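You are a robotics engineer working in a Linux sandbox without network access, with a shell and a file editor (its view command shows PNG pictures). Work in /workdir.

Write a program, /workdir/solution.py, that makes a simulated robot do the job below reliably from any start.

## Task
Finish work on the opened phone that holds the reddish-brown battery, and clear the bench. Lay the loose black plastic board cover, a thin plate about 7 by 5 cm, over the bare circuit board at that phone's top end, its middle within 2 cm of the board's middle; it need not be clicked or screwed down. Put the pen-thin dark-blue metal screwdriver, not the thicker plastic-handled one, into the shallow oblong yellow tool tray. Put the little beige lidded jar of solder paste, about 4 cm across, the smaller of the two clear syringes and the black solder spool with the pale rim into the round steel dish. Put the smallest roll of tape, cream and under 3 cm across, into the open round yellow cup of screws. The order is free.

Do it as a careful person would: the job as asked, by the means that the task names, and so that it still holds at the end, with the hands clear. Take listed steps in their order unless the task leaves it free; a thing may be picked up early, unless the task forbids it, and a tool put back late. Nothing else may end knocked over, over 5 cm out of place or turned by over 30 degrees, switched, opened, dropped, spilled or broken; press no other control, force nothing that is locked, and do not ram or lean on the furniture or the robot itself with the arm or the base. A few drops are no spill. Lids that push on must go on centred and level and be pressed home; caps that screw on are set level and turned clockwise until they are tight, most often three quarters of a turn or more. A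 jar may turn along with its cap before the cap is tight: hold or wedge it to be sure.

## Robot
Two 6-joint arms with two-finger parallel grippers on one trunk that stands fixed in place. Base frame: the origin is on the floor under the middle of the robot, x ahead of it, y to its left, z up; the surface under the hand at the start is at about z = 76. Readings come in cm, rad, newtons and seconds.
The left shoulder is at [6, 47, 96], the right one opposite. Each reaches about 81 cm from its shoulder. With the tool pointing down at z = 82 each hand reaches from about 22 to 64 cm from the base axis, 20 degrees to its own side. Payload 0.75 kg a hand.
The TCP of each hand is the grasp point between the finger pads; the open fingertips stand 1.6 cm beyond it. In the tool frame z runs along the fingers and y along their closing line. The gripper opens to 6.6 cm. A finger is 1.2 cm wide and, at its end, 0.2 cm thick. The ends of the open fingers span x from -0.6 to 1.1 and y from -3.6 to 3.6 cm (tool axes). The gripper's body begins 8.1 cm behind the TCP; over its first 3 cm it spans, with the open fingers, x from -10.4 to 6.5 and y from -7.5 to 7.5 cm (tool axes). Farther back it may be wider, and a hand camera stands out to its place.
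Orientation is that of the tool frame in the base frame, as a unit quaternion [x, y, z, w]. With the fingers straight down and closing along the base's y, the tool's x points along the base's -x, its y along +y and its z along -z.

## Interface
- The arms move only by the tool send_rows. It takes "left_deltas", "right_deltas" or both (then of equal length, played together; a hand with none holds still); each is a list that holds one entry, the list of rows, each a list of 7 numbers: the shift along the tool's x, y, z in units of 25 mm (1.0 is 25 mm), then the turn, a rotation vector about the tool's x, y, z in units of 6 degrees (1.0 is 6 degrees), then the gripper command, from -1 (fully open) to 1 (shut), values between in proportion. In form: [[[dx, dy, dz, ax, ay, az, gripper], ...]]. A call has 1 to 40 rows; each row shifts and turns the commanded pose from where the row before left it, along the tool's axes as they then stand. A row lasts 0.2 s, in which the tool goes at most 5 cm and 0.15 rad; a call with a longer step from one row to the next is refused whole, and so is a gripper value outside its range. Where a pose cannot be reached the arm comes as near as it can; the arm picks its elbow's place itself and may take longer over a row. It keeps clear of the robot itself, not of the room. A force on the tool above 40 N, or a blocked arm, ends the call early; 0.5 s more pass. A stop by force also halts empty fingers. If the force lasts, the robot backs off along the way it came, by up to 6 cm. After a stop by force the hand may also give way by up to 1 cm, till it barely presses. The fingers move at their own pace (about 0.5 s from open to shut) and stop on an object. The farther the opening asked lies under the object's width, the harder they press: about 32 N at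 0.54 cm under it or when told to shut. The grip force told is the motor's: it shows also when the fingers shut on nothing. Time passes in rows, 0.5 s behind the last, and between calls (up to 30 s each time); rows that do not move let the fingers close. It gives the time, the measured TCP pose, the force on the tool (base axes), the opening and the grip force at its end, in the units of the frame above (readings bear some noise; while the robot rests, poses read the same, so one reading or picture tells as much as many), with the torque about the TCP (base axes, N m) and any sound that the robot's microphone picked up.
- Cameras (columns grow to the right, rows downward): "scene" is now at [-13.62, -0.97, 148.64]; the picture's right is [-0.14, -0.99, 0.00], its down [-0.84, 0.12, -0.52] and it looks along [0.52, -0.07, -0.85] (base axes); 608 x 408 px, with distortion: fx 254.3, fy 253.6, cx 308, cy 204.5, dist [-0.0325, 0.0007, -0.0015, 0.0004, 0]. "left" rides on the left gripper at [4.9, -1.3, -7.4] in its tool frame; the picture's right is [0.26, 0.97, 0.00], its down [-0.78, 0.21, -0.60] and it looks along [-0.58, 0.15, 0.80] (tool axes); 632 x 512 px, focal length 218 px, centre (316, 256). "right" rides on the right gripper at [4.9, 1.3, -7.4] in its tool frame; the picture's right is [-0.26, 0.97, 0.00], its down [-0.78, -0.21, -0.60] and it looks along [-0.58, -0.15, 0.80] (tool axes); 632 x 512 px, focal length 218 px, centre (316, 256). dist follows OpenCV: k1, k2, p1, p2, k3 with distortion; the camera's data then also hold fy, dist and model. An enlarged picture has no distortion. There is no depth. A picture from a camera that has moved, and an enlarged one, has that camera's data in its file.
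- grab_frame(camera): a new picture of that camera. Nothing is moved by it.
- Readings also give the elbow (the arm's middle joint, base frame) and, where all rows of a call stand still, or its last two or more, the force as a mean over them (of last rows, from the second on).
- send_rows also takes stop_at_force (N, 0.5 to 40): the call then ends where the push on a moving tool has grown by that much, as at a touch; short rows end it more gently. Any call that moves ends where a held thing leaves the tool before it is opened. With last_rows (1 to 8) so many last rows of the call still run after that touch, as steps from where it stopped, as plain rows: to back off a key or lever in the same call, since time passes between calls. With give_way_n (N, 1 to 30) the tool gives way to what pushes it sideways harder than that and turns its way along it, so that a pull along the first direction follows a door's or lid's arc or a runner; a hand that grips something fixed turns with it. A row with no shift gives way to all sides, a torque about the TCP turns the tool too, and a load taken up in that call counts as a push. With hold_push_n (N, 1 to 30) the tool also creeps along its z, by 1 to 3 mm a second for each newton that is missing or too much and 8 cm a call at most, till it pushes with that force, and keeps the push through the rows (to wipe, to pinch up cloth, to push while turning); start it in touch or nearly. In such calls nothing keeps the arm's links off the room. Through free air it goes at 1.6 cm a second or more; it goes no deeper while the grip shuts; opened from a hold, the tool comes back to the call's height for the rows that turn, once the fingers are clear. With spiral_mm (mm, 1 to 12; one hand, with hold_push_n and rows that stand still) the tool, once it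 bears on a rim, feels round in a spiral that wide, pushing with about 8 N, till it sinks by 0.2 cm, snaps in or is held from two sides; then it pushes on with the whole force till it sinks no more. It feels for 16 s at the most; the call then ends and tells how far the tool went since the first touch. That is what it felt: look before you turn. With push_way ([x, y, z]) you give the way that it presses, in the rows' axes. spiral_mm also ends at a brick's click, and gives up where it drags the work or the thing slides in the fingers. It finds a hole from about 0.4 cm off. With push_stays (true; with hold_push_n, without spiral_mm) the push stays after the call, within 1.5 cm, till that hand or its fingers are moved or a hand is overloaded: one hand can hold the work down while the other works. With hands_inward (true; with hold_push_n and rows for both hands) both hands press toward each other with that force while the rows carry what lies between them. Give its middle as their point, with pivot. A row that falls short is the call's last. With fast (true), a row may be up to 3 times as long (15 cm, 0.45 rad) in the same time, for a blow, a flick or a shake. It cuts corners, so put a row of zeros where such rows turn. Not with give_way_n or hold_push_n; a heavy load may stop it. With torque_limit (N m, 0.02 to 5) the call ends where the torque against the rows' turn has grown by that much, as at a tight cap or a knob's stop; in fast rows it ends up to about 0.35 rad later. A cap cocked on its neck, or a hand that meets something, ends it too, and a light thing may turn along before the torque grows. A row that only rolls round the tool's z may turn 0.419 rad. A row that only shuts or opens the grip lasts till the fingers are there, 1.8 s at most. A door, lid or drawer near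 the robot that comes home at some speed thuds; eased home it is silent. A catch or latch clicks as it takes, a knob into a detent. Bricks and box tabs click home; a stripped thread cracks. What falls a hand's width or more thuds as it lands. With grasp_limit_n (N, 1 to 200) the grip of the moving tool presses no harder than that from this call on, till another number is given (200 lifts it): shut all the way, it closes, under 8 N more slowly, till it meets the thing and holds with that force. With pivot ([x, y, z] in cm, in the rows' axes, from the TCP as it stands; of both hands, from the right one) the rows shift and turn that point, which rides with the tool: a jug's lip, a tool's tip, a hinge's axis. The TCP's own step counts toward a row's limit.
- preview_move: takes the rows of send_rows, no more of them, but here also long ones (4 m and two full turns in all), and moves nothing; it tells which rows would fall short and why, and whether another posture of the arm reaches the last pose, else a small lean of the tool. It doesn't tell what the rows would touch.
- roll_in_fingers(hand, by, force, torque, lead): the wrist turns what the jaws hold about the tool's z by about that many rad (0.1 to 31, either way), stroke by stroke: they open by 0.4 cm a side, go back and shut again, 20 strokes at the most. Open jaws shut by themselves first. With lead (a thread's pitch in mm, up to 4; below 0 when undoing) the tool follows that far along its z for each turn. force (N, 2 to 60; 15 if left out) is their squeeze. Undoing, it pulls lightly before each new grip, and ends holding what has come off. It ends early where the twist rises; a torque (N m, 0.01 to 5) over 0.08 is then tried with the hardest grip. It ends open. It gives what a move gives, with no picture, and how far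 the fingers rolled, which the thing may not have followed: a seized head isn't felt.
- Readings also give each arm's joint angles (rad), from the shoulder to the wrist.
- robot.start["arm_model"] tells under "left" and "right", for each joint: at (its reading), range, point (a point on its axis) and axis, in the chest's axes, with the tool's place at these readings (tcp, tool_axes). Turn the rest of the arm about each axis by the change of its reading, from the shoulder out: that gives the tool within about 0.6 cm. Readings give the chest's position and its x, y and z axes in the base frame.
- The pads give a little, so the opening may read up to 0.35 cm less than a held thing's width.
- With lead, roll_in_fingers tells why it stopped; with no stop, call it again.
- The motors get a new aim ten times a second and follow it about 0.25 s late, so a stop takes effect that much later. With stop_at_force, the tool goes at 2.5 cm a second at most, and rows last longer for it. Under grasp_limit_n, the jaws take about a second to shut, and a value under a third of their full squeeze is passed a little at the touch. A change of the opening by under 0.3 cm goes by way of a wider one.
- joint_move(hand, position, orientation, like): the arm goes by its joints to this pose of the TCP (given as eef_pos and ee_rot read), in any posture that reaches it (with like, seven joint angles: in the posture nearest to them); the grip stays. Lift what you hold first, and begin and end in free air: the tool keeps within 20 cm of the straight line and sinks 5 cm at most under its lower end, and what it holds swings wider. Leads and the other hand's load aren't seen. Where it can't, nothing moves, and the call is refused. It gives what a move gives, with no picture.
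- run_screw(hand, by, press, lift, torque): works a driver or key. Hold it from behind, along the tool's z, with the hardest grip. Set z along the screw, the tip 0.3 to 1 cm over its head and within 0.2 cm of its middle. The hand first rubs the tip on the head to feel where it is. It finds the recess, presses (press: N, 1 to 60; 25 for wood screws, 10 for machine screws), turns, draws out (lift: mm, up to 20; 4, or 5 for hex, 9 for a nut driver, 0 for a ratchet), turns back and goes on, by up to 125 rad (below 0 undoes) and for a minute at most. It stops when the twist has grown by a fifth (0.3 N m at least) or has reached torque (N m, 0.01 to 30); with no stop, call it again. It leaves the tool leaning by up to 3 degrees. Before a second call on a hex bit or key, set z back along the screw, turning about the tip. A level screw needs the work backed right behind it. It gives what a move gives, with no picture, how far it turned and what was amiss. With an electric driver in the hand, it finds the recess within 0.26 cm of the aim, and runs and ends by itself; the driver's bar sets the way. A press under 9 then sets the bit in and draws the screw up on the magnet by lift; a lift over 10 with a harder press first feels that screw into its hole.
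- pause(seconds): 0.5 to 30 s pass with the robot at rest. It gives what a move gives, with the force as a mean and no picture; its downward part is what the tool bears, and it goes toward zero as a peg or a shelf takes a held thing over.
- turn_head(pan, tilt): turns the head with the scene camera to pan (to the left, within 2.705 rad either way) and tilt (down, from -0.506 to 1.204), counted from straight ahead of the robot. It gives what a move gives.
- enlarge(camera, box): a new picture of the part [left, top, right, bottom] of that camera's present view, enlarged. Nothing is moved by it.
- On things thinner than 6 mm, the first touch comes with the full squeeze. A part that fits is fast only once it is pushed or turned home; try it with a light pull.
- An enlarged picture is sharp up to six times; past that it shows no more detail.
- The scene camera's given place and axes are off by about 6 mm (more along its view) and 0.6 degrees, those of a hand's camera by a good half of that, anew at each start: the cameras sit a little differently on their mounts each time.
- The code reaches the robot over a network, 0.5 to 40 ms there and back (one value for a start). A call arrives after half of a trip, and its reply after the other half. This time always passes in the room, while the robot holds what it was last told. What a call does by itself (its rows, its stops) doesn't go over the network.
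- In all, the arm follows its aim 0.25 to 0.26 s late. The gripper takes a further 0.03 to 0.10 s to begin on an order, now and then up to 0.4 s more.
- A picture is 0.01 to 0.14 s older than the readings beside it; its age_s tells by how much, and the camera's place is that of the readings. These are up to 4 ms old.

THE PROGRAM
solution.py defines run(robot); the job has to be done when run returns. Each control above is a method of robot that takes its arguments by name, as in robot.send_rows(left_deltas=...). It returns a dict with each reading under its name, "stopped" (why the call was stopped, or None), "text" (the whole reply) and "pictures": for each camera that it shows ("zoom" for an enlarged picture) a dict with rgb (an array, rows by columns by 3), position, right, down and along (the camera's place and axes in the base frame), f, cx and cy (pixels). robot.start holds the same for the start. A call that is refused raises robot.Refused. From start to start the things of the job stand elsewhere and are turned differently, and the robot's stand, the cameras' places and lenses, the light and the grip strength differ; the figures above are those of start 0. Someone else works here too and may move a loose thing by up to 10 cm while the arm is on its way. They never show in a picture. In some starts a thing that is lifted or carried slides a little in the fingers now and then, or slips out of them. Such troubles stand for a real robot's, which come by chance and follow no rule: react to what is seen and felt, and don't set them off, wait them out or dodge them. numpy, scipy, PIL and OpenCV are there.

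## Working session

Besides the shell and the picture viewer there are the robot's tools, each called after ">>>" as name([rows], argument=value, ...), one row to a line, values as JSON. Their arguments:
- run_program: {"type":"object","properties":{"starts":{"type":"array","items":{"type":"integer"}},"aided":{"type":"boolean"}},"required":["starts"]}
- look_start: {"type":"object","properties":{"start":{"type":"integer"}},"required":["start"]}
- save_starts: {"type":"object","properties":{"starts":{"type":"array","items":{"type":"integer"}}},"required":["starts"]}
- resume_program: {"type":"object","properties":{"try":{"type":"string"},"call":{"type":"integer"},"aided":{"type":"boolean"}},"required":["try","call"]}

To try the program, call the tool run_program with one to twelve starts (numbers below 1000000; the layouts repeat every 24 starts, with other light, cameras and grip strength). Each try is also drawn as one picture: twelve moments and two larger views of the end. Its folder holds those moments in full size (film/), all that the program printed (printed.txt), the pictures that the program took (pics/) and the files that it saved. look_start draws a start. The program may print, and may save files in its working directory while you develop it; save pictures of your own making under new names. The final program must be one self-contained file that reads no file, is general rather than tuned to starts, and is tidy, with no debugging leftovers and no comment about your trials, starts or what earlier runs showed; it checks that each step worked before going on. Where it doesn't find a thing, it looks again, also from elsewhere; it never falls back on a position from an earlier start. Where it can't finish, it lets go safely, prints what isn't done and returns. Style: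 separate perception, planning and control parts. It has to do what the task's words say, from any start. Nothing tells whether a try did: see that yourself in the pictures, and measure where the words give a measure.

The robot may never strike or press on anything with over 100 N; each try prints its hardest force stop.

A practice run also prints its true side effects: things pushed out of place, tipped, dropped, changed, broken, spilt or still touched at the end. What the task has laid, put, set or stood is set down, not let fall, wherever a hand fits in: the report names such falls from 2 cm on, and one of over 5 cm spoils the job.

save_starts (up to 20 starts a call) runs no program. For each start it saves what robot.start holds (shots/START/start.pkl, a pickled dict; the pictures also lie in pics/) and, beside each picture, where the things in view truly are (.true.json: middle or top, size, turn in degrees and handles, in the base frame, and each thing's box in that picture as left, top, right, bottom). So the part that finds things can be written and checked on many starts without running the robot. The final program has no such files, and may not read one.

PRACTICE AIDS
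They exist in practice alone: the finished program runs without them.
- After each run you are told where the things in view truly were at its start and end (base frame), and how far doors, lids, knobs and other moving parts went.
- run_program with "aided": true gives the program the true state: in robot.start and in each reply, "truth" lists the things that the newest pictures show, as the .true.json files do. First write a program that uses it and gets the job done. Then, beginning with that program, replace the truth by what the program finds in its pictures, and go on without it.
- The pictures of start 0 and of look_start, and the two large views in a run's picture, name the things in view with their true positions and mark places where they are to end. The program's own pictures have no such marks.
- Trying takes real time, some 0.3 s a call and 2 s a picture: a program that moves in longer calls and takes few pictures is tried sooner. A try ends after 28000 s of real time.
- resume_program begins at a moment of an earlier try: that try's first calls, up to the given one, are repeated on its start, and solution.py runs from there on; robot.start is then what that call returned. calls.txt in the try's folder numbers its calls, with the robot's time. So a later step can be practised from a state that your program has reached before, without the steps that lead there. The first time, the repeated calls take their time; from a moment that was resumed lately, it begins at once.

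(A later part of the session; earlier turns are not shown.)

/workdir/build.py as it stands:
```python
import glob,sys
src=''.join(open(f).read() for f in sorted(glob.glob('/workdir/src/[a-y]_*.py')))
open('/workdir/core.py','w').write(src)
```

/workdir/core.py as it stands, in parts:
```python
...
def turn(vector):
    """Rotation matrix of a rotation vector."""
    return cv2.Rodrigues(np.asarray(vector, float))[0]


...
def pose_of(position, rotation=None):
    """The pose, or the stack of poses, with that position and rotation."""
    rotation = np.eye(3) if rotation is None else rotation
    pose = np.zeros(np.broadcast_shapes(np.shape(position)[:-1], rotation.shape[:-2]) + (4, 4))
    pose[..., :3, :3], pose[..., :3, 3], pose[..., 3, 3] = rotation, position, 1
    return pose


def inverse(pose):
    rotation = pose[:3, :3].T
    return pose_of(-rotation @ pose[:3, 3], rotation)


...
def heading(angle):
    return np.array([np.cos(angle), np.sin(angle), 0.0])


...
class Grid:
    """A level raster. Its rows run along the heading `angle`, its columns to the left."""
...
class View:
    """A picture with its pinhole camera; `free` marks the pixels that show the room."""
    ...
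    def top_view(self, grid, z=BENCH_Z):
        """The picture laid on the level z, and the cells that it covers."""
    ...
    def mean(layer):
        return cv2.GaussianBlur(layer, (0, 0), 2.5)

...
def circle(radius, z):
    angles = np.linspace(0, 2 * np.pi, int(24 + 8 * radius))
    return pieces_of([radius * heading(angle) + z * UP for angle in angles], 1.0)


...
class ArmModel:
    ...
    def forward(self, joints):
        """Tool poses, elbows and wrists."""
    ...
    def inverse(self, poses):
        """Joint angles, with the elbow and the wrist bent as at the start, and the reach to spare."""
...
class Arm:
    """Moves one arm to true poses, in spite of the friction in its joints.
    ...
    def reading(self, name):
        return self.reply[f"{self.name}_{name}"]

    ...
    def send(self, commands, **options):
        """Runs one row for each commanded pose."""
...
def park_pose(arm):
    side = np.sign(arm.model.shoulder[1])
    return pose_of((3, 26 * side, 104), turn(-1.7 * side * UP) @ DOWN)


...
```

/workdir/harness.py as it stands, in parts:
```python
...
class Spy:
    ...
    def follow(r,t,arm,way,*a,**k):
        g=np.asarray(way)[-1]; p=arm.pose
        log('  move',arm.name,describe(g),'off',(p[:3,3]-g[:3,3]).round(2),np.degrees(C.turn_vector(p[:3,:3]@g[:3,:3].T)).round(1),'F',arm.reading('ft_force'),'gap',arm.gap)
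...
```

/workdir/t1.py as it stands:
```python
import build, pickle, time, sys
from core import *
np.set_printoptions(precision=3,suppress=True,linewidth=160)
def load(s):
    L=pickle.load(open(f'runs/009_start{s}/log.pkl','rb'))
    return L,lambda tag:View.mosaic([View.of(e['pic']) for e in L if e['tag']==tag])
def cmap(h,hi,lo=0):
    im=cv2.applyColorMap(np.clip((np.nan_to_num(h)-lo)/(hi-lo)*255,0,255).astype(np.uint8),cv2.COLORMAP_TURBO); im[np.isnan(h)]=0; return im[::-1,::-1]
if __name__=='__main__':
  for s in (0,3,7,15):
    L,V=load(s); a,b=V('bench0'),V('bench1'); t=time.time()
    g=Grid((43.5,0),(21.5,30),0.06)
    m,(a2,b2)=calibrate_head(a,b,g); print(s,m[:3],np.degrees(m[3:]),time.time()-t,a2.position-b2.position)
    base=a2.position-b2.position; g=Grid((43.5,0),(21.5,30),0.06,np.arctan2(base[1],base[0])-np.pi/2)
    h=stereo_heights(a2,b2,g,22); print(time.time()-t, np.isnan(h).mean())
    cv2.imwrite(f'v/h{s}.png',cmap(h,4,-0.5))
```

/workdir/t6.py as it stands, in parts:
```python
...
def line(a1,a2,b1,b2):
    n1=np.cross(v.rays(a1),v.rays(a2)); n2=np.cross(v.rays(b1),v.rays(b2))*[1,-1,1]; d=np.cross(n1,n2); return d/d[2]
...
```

View /workdir/runs/011_start0/film.png

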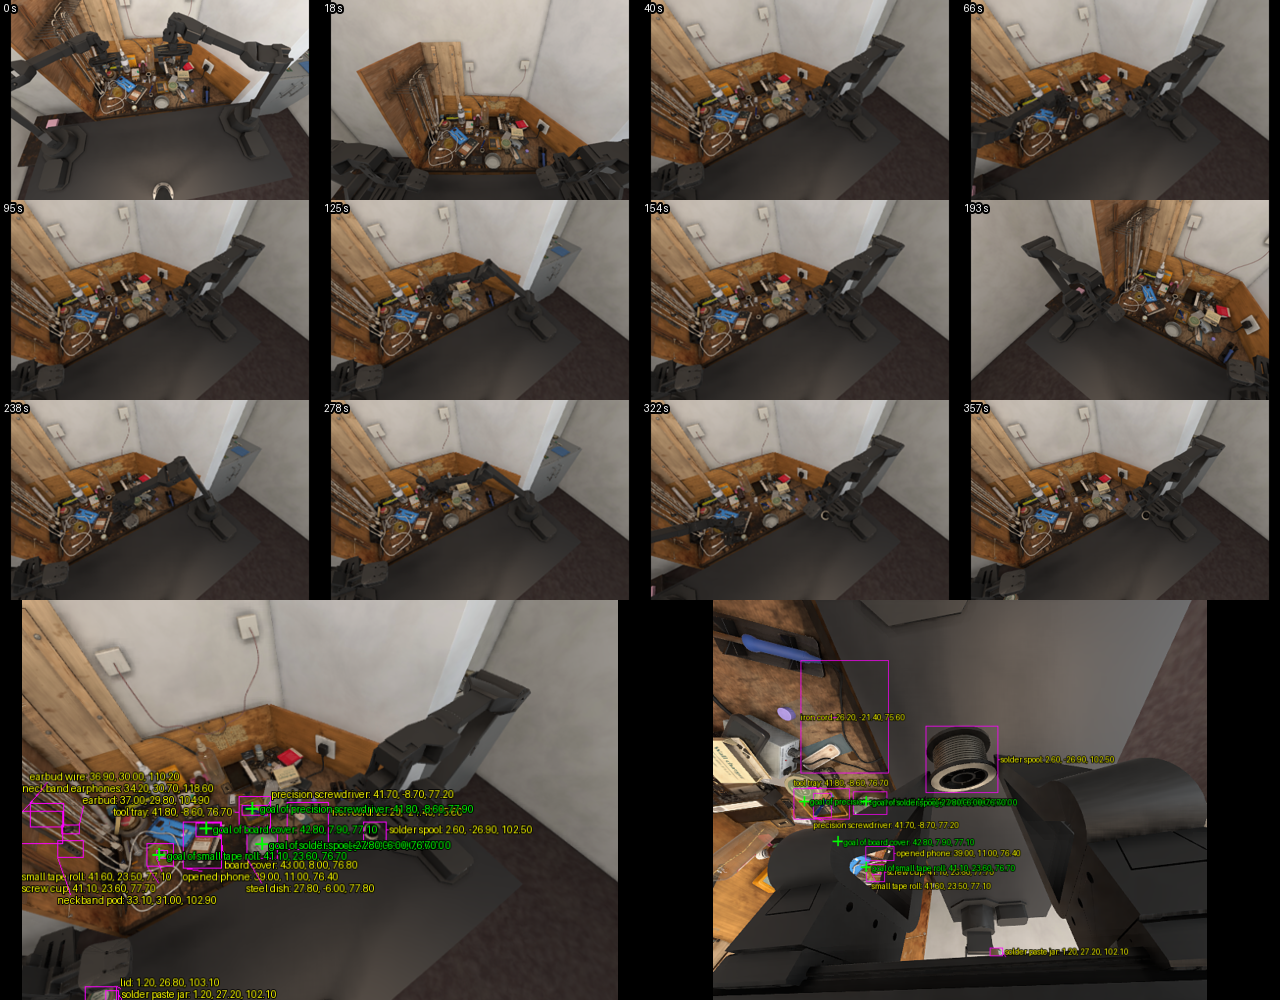

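```bash
cd /workdir; cat > st.py <<'E'
from t1 import *
import glob
def unpack(p): return View(cv2.imdecode(p[0],1),p[1],p[2],cv2.imdecode(p[3],0))
def store(run):
    d=glob.glob(f'/workdir/runs/{run}*')[0]; f=open(d+'/store.pkl','rb'); L=[]
    while True:
        try: L.append(pickle.load(f))
        except EOFError: break
    return L,pickle.load(open(d+'/start.pkl','rb'))
def show(im,g=.7): return (255*(im/255.)**g).astype(np.uint8)[...,::-1].copy()
def surveys(L): return [e for e in L if e['what']=='survey']
def top(e,c=(41,4),h=(19,25),step=0.05,z=76.5):
    return show(unpack(e['views'][0]).top_view(Grid(c,h,step),z)[0][::-1,::-1])
E
python3 - <<'E'
from st import *
L,s=store('011_start0'); S=surveys(L)
for e in L:
    if e['what']=='look':
        for k,t in e['truth'].items():
            if 'eject' in k or 'pin' in k: print(e['n'],t)
cv2.imwrite('v/a.png',np.vstack([np.hstack([top(S[i],(41,5),(17,22),0.055) for i in r]) for r in ((0,1),(3,6))]))
E
```

```text
(no output)
```

View /workdir/v/a.png

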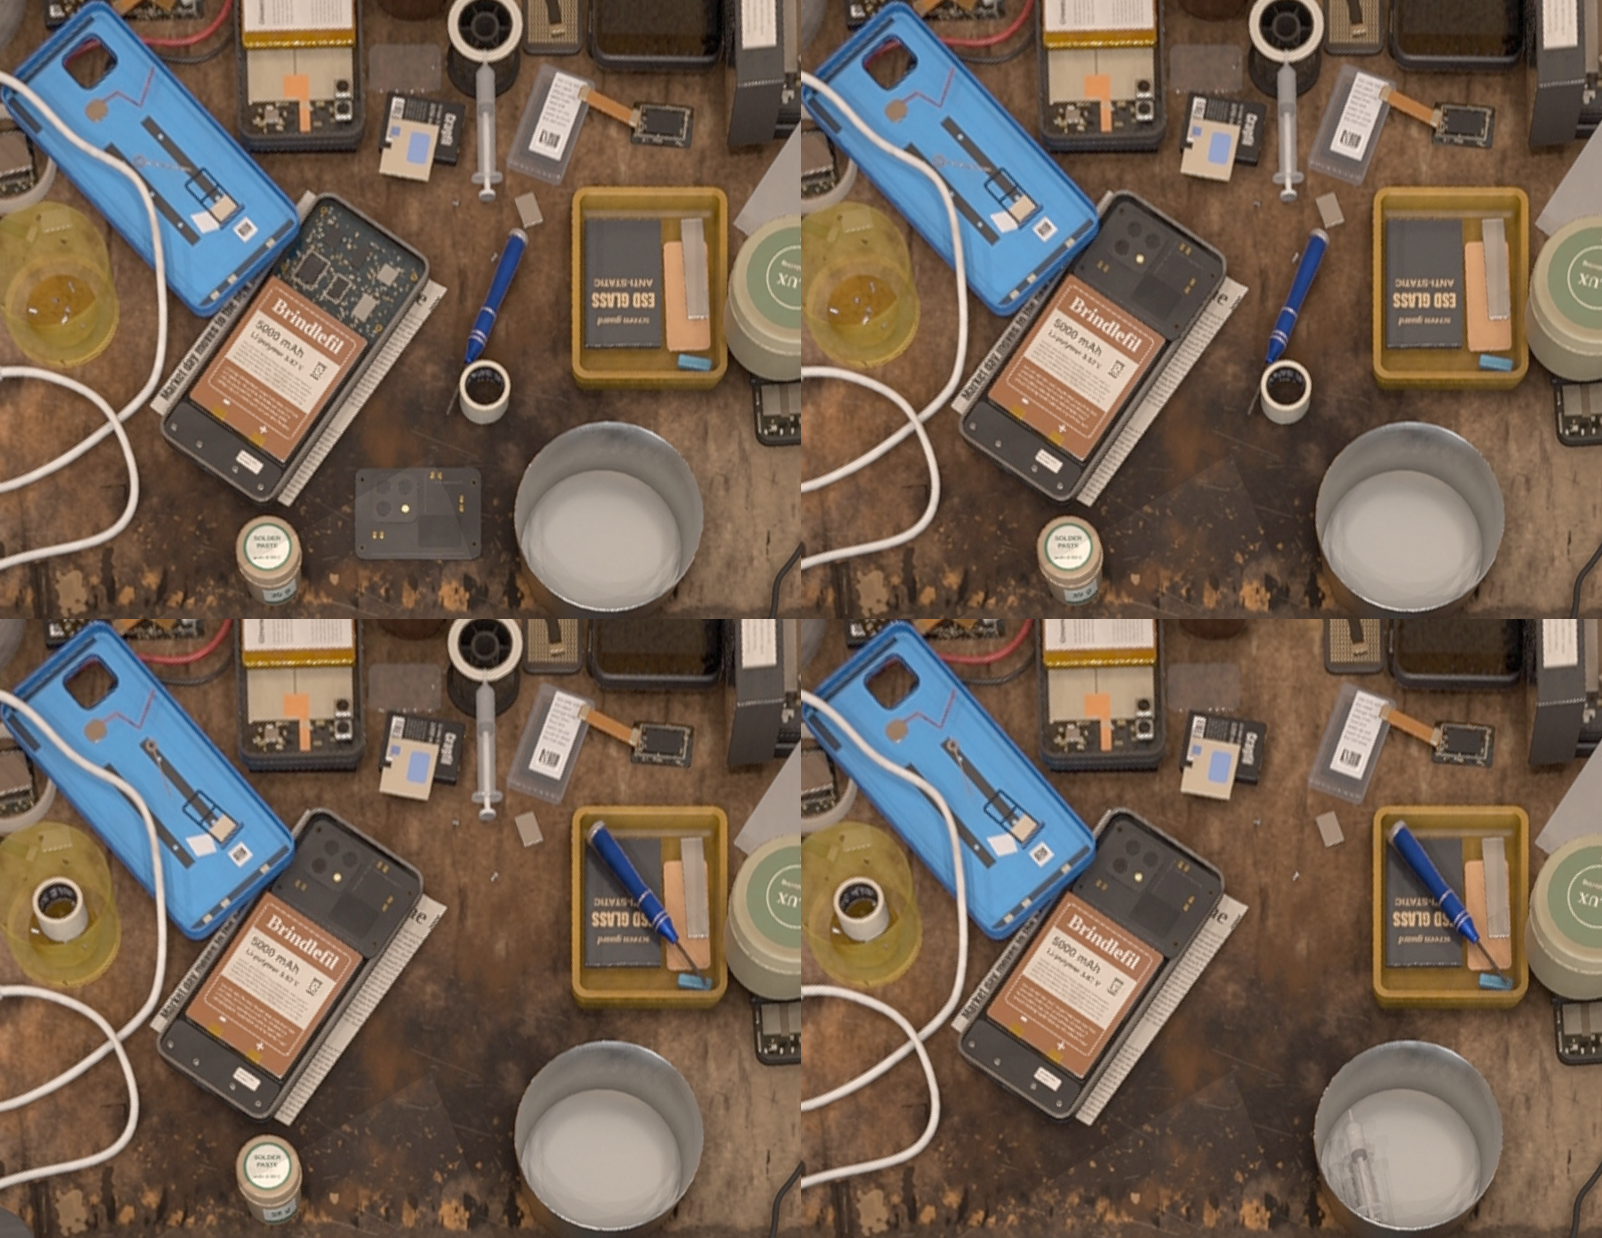

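```bash
cd /workdir; python3 - <<'E'
from st import *
L,s=store('011_start0'); S=surveys(L)
T=[top(S[i],(42,11),(14,16),0.055).astype(int) for i in range(4)]
D=[np.clip(128+3*(T[i+1]-T[i]),0,255).astype(np.uint8) for i in range(3)]
looks={e['n']:e for e in L if e['what']=='look'}
V=[cv2.resize(show(unpack(looks[n]['view']).rgb),(583,472)) for n in (116,122,134)]
cv2.imwrite('v/a.png',np.vstack([np.hstack(D),np.hstack(V)]))
for n,e in looks.items():
    t=e['truth'].get('opened phone')
    if t: print(n,t['centre'],t['yaw'],end=' | ')
E
```

```text
34 [38.8, 10.8, 76.4] -125.0 | 37 [38.8, 10.8, 76.4] -125.0 | 42 [38.8, 10.8, 76.4] -125.0 | 46 [38.8, 10.8, 76.4] -125.0 | 48 [38.8, 10.8, 76.4] -125.0 | 54 [38.8, 10.8, 76.4] -125.0 | 58 [38.8, 10.9, 76.4] -124.0 | 74 [38.9, 10.9, 76.5] -124.0 | 79 [38.9, 10.9, 76.5] -124.0 | 87 [38.9, 10.9, 76.5] -124.0 | 90 [38.9, 10.9, 76.5] -124.0 | 96 [38.9, 10.9, 76.5] -124.0 | 100 [38.9, 10.9, 76.5] -124.0 | 116 [38.9, 10.9, 76.5] -124.0 | 118 [38.9, 10.9, 76.5] -124.0 | 122 [38.9, 10.9, 76.5] -124.0 | 124 [38.9, 10.9, 76.5] -124.0 | 130 [38.9, 10.9, 76.5] -124.0 | 134 [38.9, 11.0, 76.4] -124.0 | 150 [39.0, 11.0, 76.4] -124.0 | 155 [39.0, 11.0, 76.4] -124.0 | 158 [39.0, 11.0, 76.4] -124.0 | 164 [39.0, 11.0, 76.4] -124.0 | 169 [39.0, 11.0, 76.4] -124.0 | 175 [39.0, 11.0, 76.4] -124.0 | 179 [39.0, 11.0, 76.4] -124.0 | 195 [39.0, 11.0, 76.4] -124.0 | 200 [39.0, 11.0, 76.4] -124.0 | 202 [39.0, 11.0, 76.4] -124.0 | 206 [39.0, 11.0, 76.4] -124.0 | 208 [39.0, 11.0, 76.4] -124.0 | 224 [39.0, 11.0, 76.4] -124.0 | 229 [39.0, 11.0, 76.4] -124.0 | 233 [39.0, 11.0, 76.4] -124.0 | 238 [39.0, 11.0, 76.4] -124.0 | 242 [39.0, 11.0, 76.4] -124.0 | 247 [39.0, 11.0, 76.4] -124.0 | 249 [39.0, 11.0, 76.4] -124.0 | 
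```

View /workdir/v/a.png

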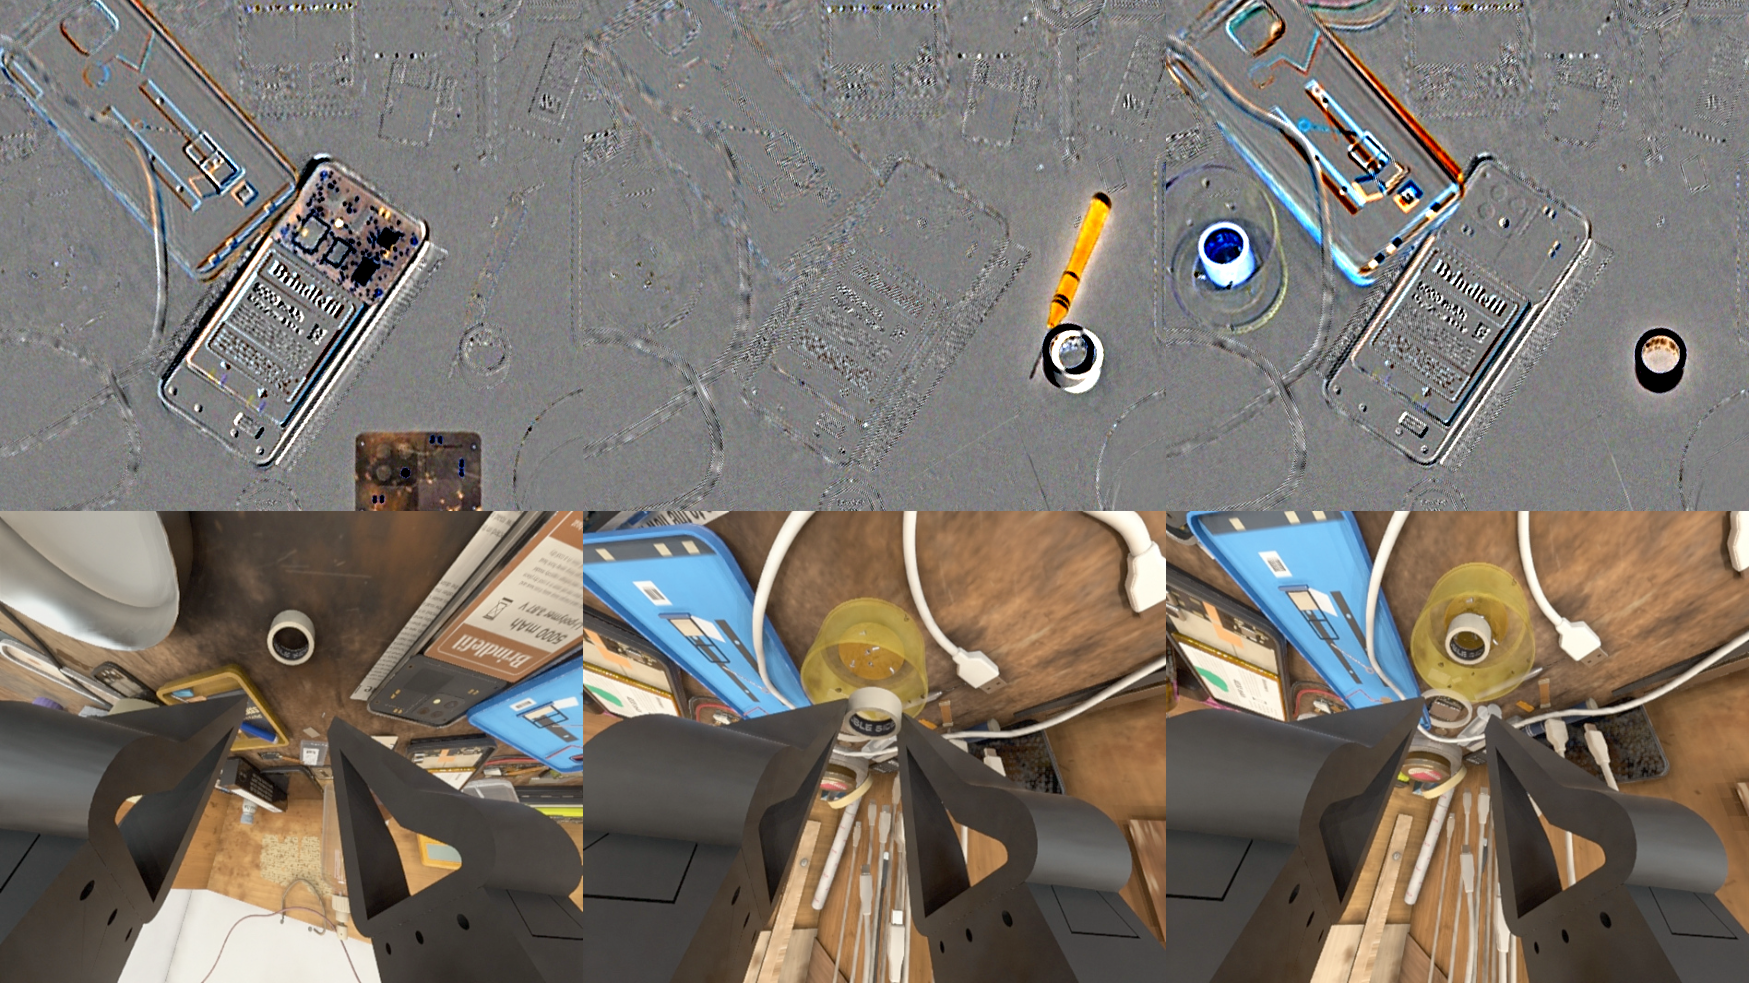

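```bash
cd /workdir; python3 - <<'E'
from st import *
L,s=store('011_start0'); S=surveys(L)
looks={e['n']:e for e in L if e['what']=='look'}
g=Grid((45,18),(8,9),0.04)
V=[show(unpack(looks[n]['view']).top_view(g,77)[0][::-1,::-1]) for n in (122,124,130,134)]
W=[cv2.resize(show(unpack(looks[n]['view']).rgb),(902,730))[:500] for n in (130,54)]
cv2.imwrite('v/a.png',np.vstack([np.hstack(V),np.hstack(W)]))
E
```

```text
(no output)
```

View /workdir/v/a.png

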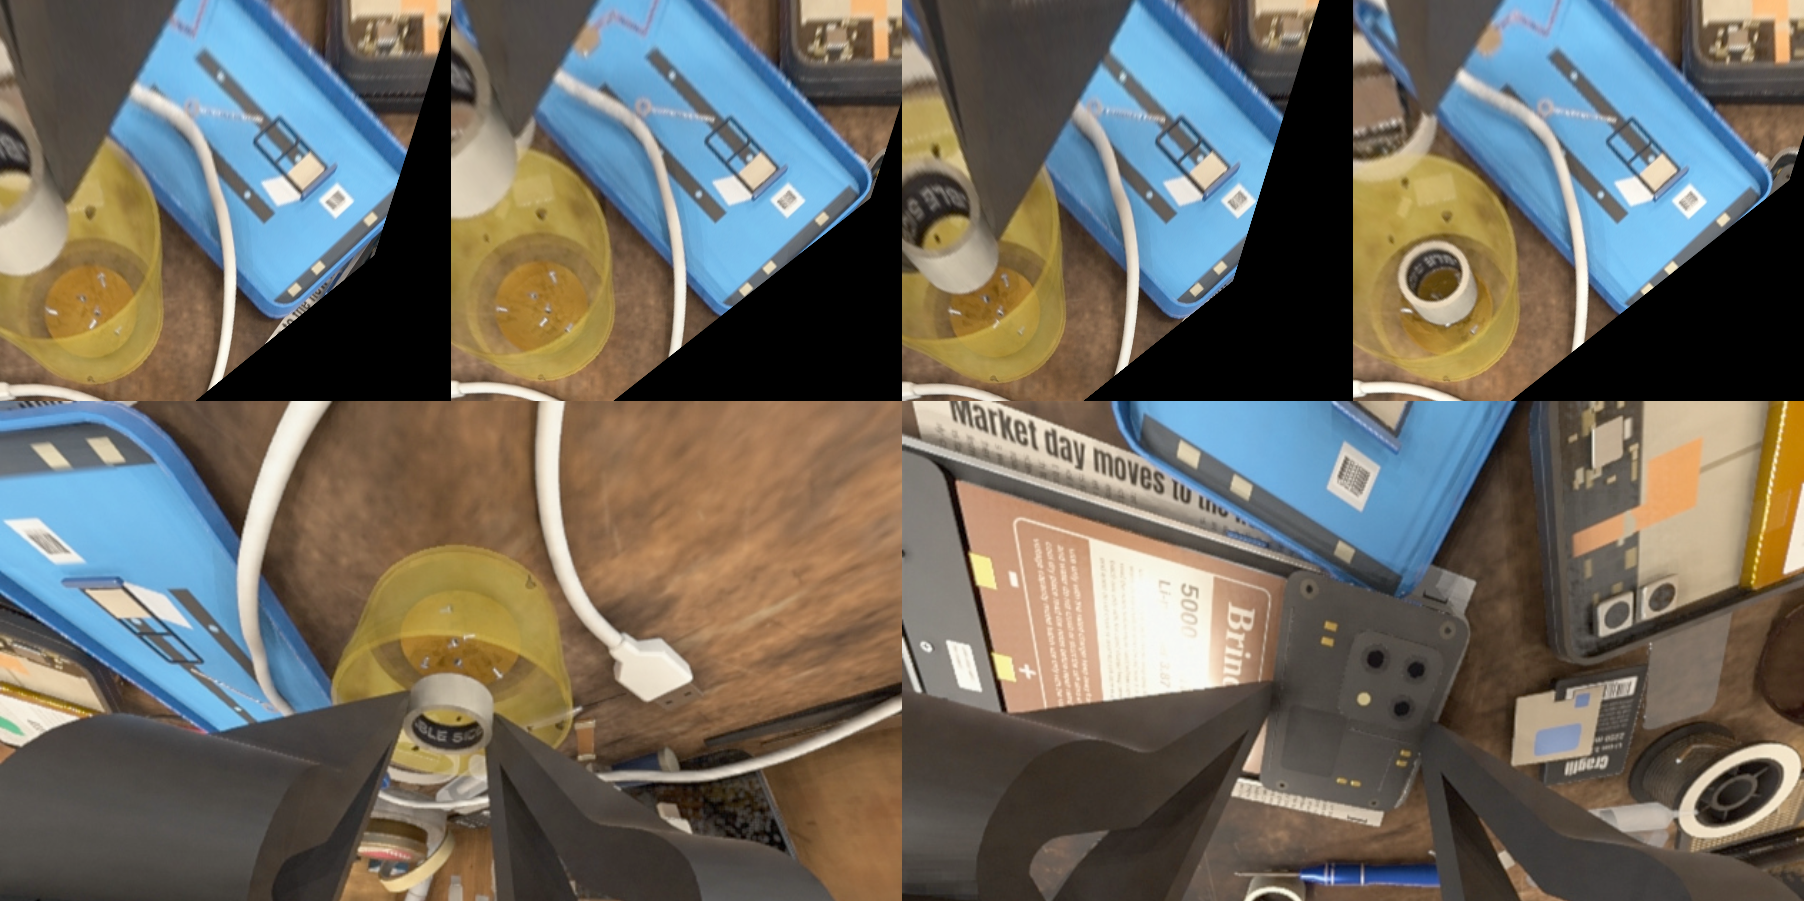

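```bash
cd /workdir; cat > solution.py <<'E'
import sys
sys.path.insert(0,'/workdir')
import harness, pickle, numpy as np
def entry(C,robot):
    rng=np.random.default_rng(1); data=[]
    arms=[C.Arm(robot,h) for h in C.HANDS]
    def park(arm):
        j=arm.model.inverse(np.array([arm.pose,C.park_pose(arm)]))[0]; arm.follow(arm.model.forward(np.linspace(*j,30))[0],3.0,learn=False)
    for a in arms: park(a)
    def P(p,tilt,toward,xh):
        return C.pose_of(p,C.turn(np.radians(tilt)*C.heading(np.radians(toward-90)))@C.turn(np.radians(xh-180)*C.UP)@C.DOWN)
    poses={'left':[P((29,6,90),0,0,90),P((38,4,90),20,-30,144)],'right':[P((28,-10,90),10,100,-20),P((50,-6,91),30,45,-140),P((40,-12,91),0,0,-143)]}
    for arm in arms:
        for k,T in enumerate(poses[arm.name]):
            j=arm.model.inverse(np.array([arm.pose,T]))[0]; arm.follow(arm.model.forward(np.linspace(*j,30))[0],3.0,learn=False)
            q0=j[1]; cmd=arm.model.inverse(arm.command)[0]; way=np.sign(rng.normal(size=6))
            def rec(tag,n): data.append(dict(hand=arm.name,k=k,tag=tag,rows=n,t=arm.reply['t'],cmd=cmd.copy(),q=arm.model.inverse(arm.read_pose)[0],j=np.array(arm.reading('joint angles'))[arm.model.real],F=arm.reading('ft_force'),M=arm.reading('wrist_torque')))
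            rec('start',0)
            for i in range(36):
                flip=(rng.random(6)<0.25)|((cmd-q0)*way>[0.02,0.035,0.03,0.02,0.02,0.02]); way=np.where(flip,-way,way)
                step=way*rng.choice([0.002,0.005,0.012,0.025],6)*np.where(flip,[1,2,1.5,1,1,1],1)*(rng.random(6)<0.8)
                n=int(rng.choice([1,3,6])); new=cmd+step
                T2=arm.model.forward(np.linspace(cmd,new,n+1)[1:])[0]; cmd=new; arm.send(T2); rec('move',n)
                if i%4==0:
                    arm.reply=robot.pause(seconds=0.7); rec('pause',0)
                if i%12==0:
                    arm.reply=robot.pause(seconds=3); rec('pause',0)
        park(arm)
    pickle.dump(data,open('fric.pkl','wb'))
def run(robot):
    harness.run(robot,entry)
E
```

```text
(no output)
```

>>> run_program(starts=[0,1,2])

```text
start 0: the program ran to its end; ended at 359 s after 251 calls; force stops 0; side effects: none; picture: runs/012_start0/film.png
truly, at the start (base frame, cm): board cover middle [30.0, 4.0, 76.1], turned -90.0 degrees; opened phone middle [38.8, 10.8, 76.4], turned -125.0 degrees; solder paste jar middle [26.5, 12.0, 77.4], turned -90.0 degrees; steel dish middle [27.8, -6.1, 77.8], turned -167.0 degrees; precision screwdriver middle [40.2, 0.4, 76.5], turned 68.0 degrees; tool tray middle [41.8, -8.6, 76.7], turned -90.0 degrees; solder spool middle [54.6, 0.9, 77.5], turned -90.0 degrees; small tape roll middle [36.4, 0.3, 76.5], turned -89.0 degrees; screw cup middle [41.2, 23.7, 77.7], turned -90.0 degrees; earbud middle [37.0, 29.8, 104.9], turned -92.0 degrees; neckband pod middle [33.1, 31.0, 102.9], turned 138.0 degrees; earbud wire middle [36.9, 30.0, 110.2]; charging cable middle [40.8, 34.0, 104.4]; phone plug middle [45.5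, 31.3, 91.8], turned 116.0 degrees; charging cable middle [47.1, 32.2, 107.0]; charging cable middle [47.9, 33.1, 104.8]
truly, at the end (base frame, cm): board cover middle [30.0, 4.0, 76.1], turned -90.0 degrees; opened phone middle [38.8, 10.8, 76.4], turned -125.0 degrees; solder paste jar middle [26.5, 12.0, 77.4], turned -90.0 degrees; steel dish middle [27.8, -6.1, 77.8], turned -167.0 degrees; precision screwdriver middle [40.2, 0.4, 76.5], turned 68.0 degrees; tool tray middle [41.8, -8.6, 76.7], turned -90.0 degrees; solder spool middle [54.6, 0.9, 77.5], turned -90.0 degrees; small tape roll middle [36.4, 0.3, 76.5], turned -89.0 degrees; screw cup middle [41.2, 23.7, 77.7], turned -90.0 degrees; neckband pod middle [33.1, 31.0, 102.9], turned 138.0 degrees; earbud middle [37.0, 29.8, 104.9], turned -92.0 degrees; neckband earphones middle [34.2, 30.7, 118.6]; earbud wire middle [36.9, 30.0, 110.2]; iron cord middle [26.2, -21.4, 75.6]; soldering iron middle [31.2, -38.4, 78.6], turned -110.0 degrees; neckband pod middle [36.8, 30.0, 117.2], turned -180.0 degrees
truly, parts that move: heat dial turns from -110 (shut) to 110 (open) degrees: -110 at the start, -110 to -110 on the way, -110 at the end; syringe plunger slides from 0 (shut) to 25 (open) mm: -0 at the start, -0 to -0 on the way, -0 at the end; spray button slides from 0 (shut) to 4 (open) mm: -0 at the start, -0 to -0 on the way, -0 at the end

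start 1: the program ran to its end; ended at 357 s after 251 calls; force stops 0; side effects: none; picture: runs/012_start1/film.png
truly, at the start (base frame, cm): board cover middle [30.0, 4.0, 76.1], turned -90.0 degrees; opened phone middle [38.8, 10.8, 76.4], turned -125.0 degrees; solder paste jar middle [26.5, 12.0, 77.4], turned -90.0 degrees; steel dish middle [28.0, -8.9, 77.8], turned -173.0 degrees; precision screwdriver middle [40.2, 0.4, 76.5], turned 68.0 degrees; tool tray middle [41.8, -8.6, 76.7], turned -90.0 degrees; small syringe middle [50.8, 0.3, 77.5], turned -88.0 degrees; solder spool middle [54.6, 0.9, 77.5], turned -90.0 degrees; small tape roll middle [36.4, 0.3, 76.5], turned -89.0 degrees; screw cup middle [41.2, 23.7, 77.7], turned -90.0 degrees; earbud middle [37.0, 29.8, 104.9], turned -92.0 degrees; neckband pod middle [33.1, 31.0, 102.9], turned 138.0 degrees; neckband pod middle [36.8, 30.0, 117.2], turned -180.0 degrees; neckband earphones middle [34.2, 30.7, 118.6]; charging cable middle [40.8, 34.0, 104.4]; lid middle [39.2, -15.7, 80.5], turned 75.0 degrees
truly, at the end (base frame, cm): board cover middle [30.0, 4.0, 76.1], turned -90.0 degrees; opened phone middle [38.8, 10.8, 76.4], turned -125.0 degrees; solder paste jar middle [26.5, 12.0, 77.4], turned -90.0 degrees; steel dish middle [28.0, -8.9, 77.8], turned -173.0 degrees; precision screwdriver middle [40.2, 0.4, 76.5], turned 68.0 degrees; tool tray middle [41.8, -8.6, 76.7], turned -90.0 degrees; small syringe middle [50.8, 0.3, 77.5], turned -88.0 degrees; solder spool middle [54.6, 0.9, 77.5], turned -90.0 degrees; small tape roll middle [36.4, 0.3, 76.5], turned -89.0 degrees; screw cup middle [41.2, 23.7, 77.7], turned -90.0 degrees; neckband pod middle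 [33.1, 31.0, 102.9], turned 138.0 degrees; earbud middle [37.0, 29.8, 104.9], turned -92.0 degrees; neckband earphones middle [34.2, 30.7, 118.6]; earbud wire middle [36.9, 30.0, 110.2]; iron cord middle [26.2, -21.4, 75.6]; neckband pod middle [36.8, 30.0, 117.2], turned -180.0 degrees
truly, parts that move: station power switch turns from 12 (shut) to -12 (open) degrees: 12 at the start, 12 to 12 on the way, 12 at the end; heat dial turns from -110 (shut) to 110 (open) degrees: -110 at the start, -110 to -110 on the way, -110 at the end; spray button slides from 0 (shut) to 4 (open) mm: -0 at the start, -0 to -0 on the way, -0 at the end

start 2: the program ran to its end; ended at 360 s after 251 calls; force stops 0; side effects: none; picture: runs/012_start2/film.png
truly, at the start (base frame, cm): board cover middle [30.0, 4.0, 76.1], turned -90.0 degrees; opened phone middle [38.8, 10.8, 76.4], turned -125.0 degrees; solder paste jar middle [26.5, 12.0, 77.4], turned -90.0 degrees; steel dish middle [27.8, -5.7, 77.8], turned 94.0 degrees; precision screwdriver middle [40.2, 0.4, 76.5], turned 68.0 degrees; tool tray middle [41.8, -8.6, 76.7], turned -90.0 degrees; small syringe middle [50.8, 0.3, 77.5], turned -88.0 degrees; solder spool middle [54.6, 0.9, 77.5], turned -90.0 degrees; small tape roll middle [36.4, 0.3, 76.5], turned -89.0 degrees; screw cup middle [41.2, 23.7, 77.7], turned -90.0 degrees; earbud middle [37.0, 29.8, 104.9], turned -92.0 degrees; neckband pod middle [33.1, 31.0, 102.9], turned 138.0 degrees; earbud wire middle [36.9, 30.0, 110.2]; neckband pod middle [36.8, 30.0, 117.2], turned -180.0 degrees; charging cable middle [40.8, 34.0, 104.4]; neckband earphones middle [34.2, 30.7, 118.6]
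truly, at the end (base frame, cm): board cover middle [30.0, 4.0, 76.1], turned -90.0 degrees; opened phone middle [38.8, 10.8, 76.4], turned -125.0 degrees; solder paste jar middle [26.5, 12.0, 77.4], turned -90.0 degrees; steel dish middle [27.8, -5.7, 77.8], turned 94.0 degrees; precision screwdriver middle [40.2, 0.4, 76.5], turned 68.0 degrees; tool tray middle [41.8, -8.6, 76.7], turned -90.0 degrees; small syringe middle [50.8, 0.3, 77.5], turned -88.0 degrees; solder spool middle [54.6, 0.9, 77.5], turned -90.0 degrees; small tape roll middle [36.4, 0.3, 76.5], turned -89.0 degrees; screw cup middle [41.2, 23.7, 77.7], turned -90.0 degrees; neckband pod middle [33.1, 31.0, 102.9], turned 138.0 degrees; earbud middle [37.0, 29.8, 104.9], turned -92.0 degrees; earbud wire middle [36.9, 30.0, 110.2]; neckband earphones middle [34.2, 30.7, 118.6]; neckband pod middle [36.8, 30.0, 117.2], turned -180.0 degrees; lid middle [26.5, 12.0, 78.5], turned -90.0 degrees
truly, parts that move: syringe plunger slides from 0 (shut) to 25 (open) mm: -0 at the start, -0 to -0 on the way, -0 at the end
```

```bash
cd /workdir; cat > plot.py <<'E'
import numpy as np, cv2
def plot(series,w=600,h=200,ylim=None,title=''):
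    im=np.full((h,w,3),255,np.uint8); X=np.concatenate([s[0] for s in series]); Y=np.concatenate([s[1] for s in series])
    x0,x1=X.min(),X.max(); y0,y1=ylim or (Y.min(),Y.max())
    f=lambda x,y:(int(30+(x-x0)/(x1-x0+1e-9)*(w-40)),int(h-8-(y-y0)/(y1-y0+1e-9)*(h-20)))
    cv2.line(im,f(x0,0),f(x1,0),(200,200,200))
    for x,y,c,kind in series:
        P=[f(a,b) for a,b in zip(x,y)]
        if 'l' in kind: cv2.polylines(im,[np.array(P,np.int32)],False,c,1,cv2.LINE_AA)
        if 'p' in kind:
            for p in P: cv2.circle(im,p,2,c,-1)
    cv2.putText(im,'%s [%.3f..%.3f]'%(title,y0,y1),(4,12),0,0.42,(0,0,0),1,cv2.LINE_AA); cv2.rectangle(im,(0,0),(w-1,h-1),(0,0,0)); return im
E
python3 - <<'E'
from plot import *; import pickle
D=pickle.load(open('runs/012_start0/fric.pkl','rb'))
rows=[]
for j in range(6):
    r=[]
    for hand,k in (('left',1),('right',0),('right',1)):
        d=[e for e in D if e['hand']==hand and e['k']==k]; t=np.array([e['t'] for e in d]); c=np.array([e['cmd'][j] for e in d]); q=np.array([e['q'][j] for e in d]); m=c.mean()
        r.append(plot([(t,c-m,(0,0,255),'lp'),(t,q-m,(255,0,0),'lp')],title=f'{hand}{k} q{j+1}'))
    rows.append(np.hstack(r))
cv2.imwrite('v/a.png',np.vstack(rows))
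E
```

```text
(no output)
```

View /workdir/v/a.png

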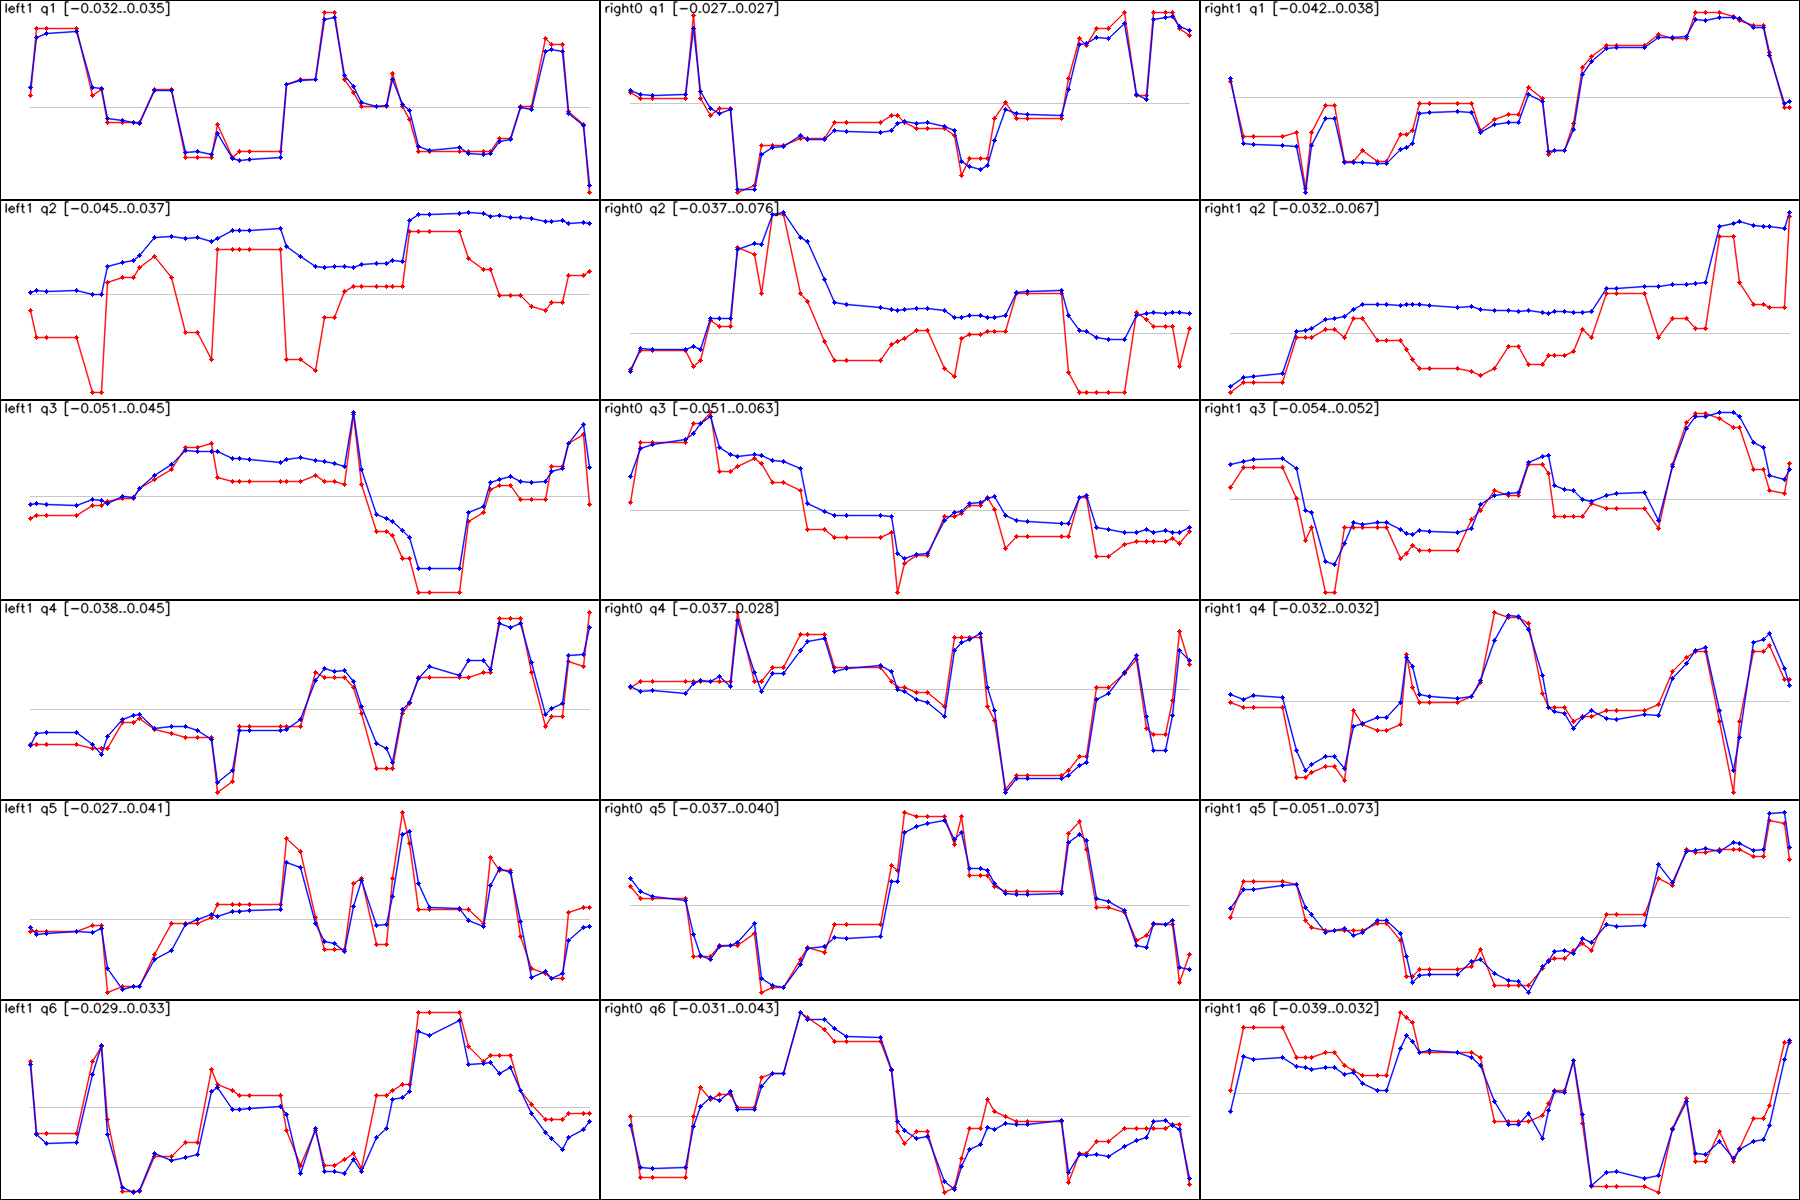

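```bash
cd /workdir; python3 - <<'E'
from plot import *; import pickle
np.set_printoptions(precision=4,suppress=True,linewidth=200)
from scipy.optimize import minimize
for s in (0,1,2):
  D=pickle.load(open(f'runs/012_start{s}/fric.pkl','rb'))
  print('start',s,'q-j mean',np.mean([e['q']-e['j'] for e in D],0),'sd',np.std([e['q']-e['j'] for e in D],0))
  for hand,k in (('left',0),('left',1),('right',0),('right',1),('right',2)):
    d=[e for e in D if e['hand']==hand and e['k']==k]; c=np.array([e['cmd'] for e in d]); q=np.array([e['j'] for e in d]); out=[]
    for j in range(6):
        def err(p): return q[1:,j]-np.clip(q[:-1,j],c[1:,j]-p[1],c[1:,j]-p[0])
        l=c[:,j]-q[:,j]; r=minimize(lambda p:np.sum(err(p)**2)*1e4,[np.percentile(l,10),np.percentile(l,90)],method='Nelder-Mead')
        out.append('%5.1f %5.1f (%.1f)'%(*r.x*1e3,err(r.x).std()*1e3))
    print(hand[0],k,' | '.join(out),q.mean(0).round(2))
D=pickle.load(open('runs/012_start0/fric.pkl','rb'))
rows=[]
for j in range(6):
    r=[]
    for hand,k in (('left',1),('right',0),('right',1)):
        d=[e for e in D if e['hand']==hand and e['k']==k]; t=np.array([e['t'] for e in d]); c=np.array([e['cmd'][j] for e in d]); q=np.array([e['j'][j] for e in d]); m=c.mean()
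        r.append(plot([((c-q)[1:],np.diff(q),(0,0,255),'p')],title=f'{hand}{k} q{j+1} dq vs lag {(c-q).min():.3f}..{(c-q).max():.3f}',h=160,w=500))
    rows.append(np.hstack(r))
cv2.imwrite('v/a.png',np.vstack(rows))
E
```

```text
start 0 q-j mean [ 0.0001 -0.0002 -0.0005 -0.0001  0.0008  0.0002] sd [0.0008 0.0009 0.0014 0.0012 0.0014 0.0014]
l 0  -2.6   2.3 (1.4) | -46.0  -5.0 (1.5) | -13.1   0.6 (2.8) |  -3.0   2.9 (2.1) |  -1.6   4.8 (3.0) |   0.1   5.9 (3.1) [ 1.06  0.48  1.47  0.01  1.21 -0.52]
l 1  -1.4   1.8 (1.1) | -50.6  -6.9 (1.1) | -12.4  -0.6 (2.3) |  -5.0   0.4 (3.0) |  -3.1   7.0 (3.2) |   1.4   5.4 (3.2) [ 0.98  0.53  1.46 -0.18  0.9   0.44]
r 0  -1.8   2.9 (1.2) | -37.0  -0.7 (1.2) | -19.7   0.3 (2.3) |  -0.4   2.6 (2.1) |  -1.9   4.4 (2.6) |  -3.3   4.9 (2.2) [ 0.97  0.32  1.76  0.15  0.96 -1.89]
r 1   0.3   4.9 (1.4) | -43.7  -4.0 (1.0) | -15.1   0.9 (3.0) |  -4.8   1.7 (2.8) |  -4.4   3.0 (4.2) |  -2.3   7.4 (3.6) [0.73 0.65 1.29 0.03 0.73 0.03]
r 2  -1.0   4.6 (1.4) | -46.9  -6.7 (1.4) | -10.2   1.8 (3.0) |  -3.8   2.8 (2.1) |  -4.7   5.5 (3.5) |  -4.5   4.3 (2.9) [ 0.78  0.53  1.31 -0.    1.29  0.16]
start 1 q-j mean [ 0.      0.0003 -0.0005 -0.0001  0.0002  0.0003] sd [0.0008 0.0011 0.0017 0.0012 0.0015 0.0014]
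l 0  -2.9   4.1 (1.2) | -43.9  -6.7 (1.5) | -11.1   4.6 (1.9) |  -4.7   2.0 (2.3) |  -5.5   3.1 (3.0) |  -0.9   6.4 (2.4) [ 1.06  0.48  1.47  0.01  1.21 -0.52]
l 1  -3.7   2.5 (1.2) | -43.5  -6.8 (1.4) | -12.8  -0.5 (1.9) |  -4.9  -1.8 (2.6) |  -0.4   5.3 (2.6) |   0.1   8.5 (2.9) [ 0.98  0.53  1.47 -0.18  0.9   0.44]
r 0  -0.9   5.9 (1.2) | -38.9  -1.8 (1.4) |  -9.6  -0.1 (1.9) |  -1.0   5.3 (1.9) |  -5.0   1.2 (2.5) |   0.6   5.6 (2.7) [ 0.97  0.32  1.76  0.14  0.97 -1.89]
r 1  -1.8   4.1 (1.0) | -46.4  -8.5 (1.3) |  -6.7   2.7 (2.8) |  -2.9   2.9 (2.8) |  -7.9  -0.6 (3.3) |  -2.0   4.2 (3.8) [0.73 0.66 1.28 0.03 0.73 0.03]
r 2  -3.3   4.2 (1.1) | -50.5  -9.4 (1.3) |  -4.6   3.7 (2.6) |  -0.5   4.0 (2.0) |  -7.5   3.3 (2.9) |  -4.1   3.6 (2.5) [ 0.78  0.54  1.31 -0.01  1.29  0.16]
start 2 q-j mean [ 0.     -0.     -0.0001 -0.      0.     -0.0002] sd [0.0007 0.0008 0.0013 0.0012 0.0013 0.0014]
l 0  -2.0   4.5 (1.3) | -42.9  -3.8 (1.1) | -12.1   2.4 (2.4) |  -4.7   2.5 (1.9) |  -1.9   3.7 (3.3) |  -1.2   5.5 (2.4) [ 1.06  0.48  1.47  0.    1.21 -0.52]
l 1  -2.7   4.0 (1.2) | -48.5  -7.6 (1.4) | -13.4   1.1 (2.1) |  -6.9   1.6 (2.2) |  -0.7   4.1 (2.1) |  -0.6   5.4 (2.7) [ 0.98  0.53  1.46 -0.18  0.9   0.44]
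r 0  -3.6   2.0 (1.2) | -34.9   0.0 (1.6) | -17.3  -3.7 (2.3) |   0.5   3.6 (2.0) |  -3.5   4.3 (3.2) |  -4.1   1.0 (2.6) [ 0.97  0.32  1.77  0.14  0.97 -1.89]
r 1  -0.4   3.4 (0.9) | -44.8  -4.9 (1.3) | -15.6  -2.0 (2.8) |  -1.8   3.7 (2.5) |  -7.8   1.3 (2.8) |  -6.4   1.8 (4.0) [0.73 0.65 1.29 0.03 0.73 0.03]
r 2  -1.4   2.7 (1.3) | -47.5  -6.3 (1.3) | -13.5   0.9 (2.4) |  -2.2   3.4 (2.1) |  -6.0   4.1 (2.7) |  -5.7   0.6 (2.5) [ 0.78  0.53  1.31 -0.01  1.29  0.16]
```

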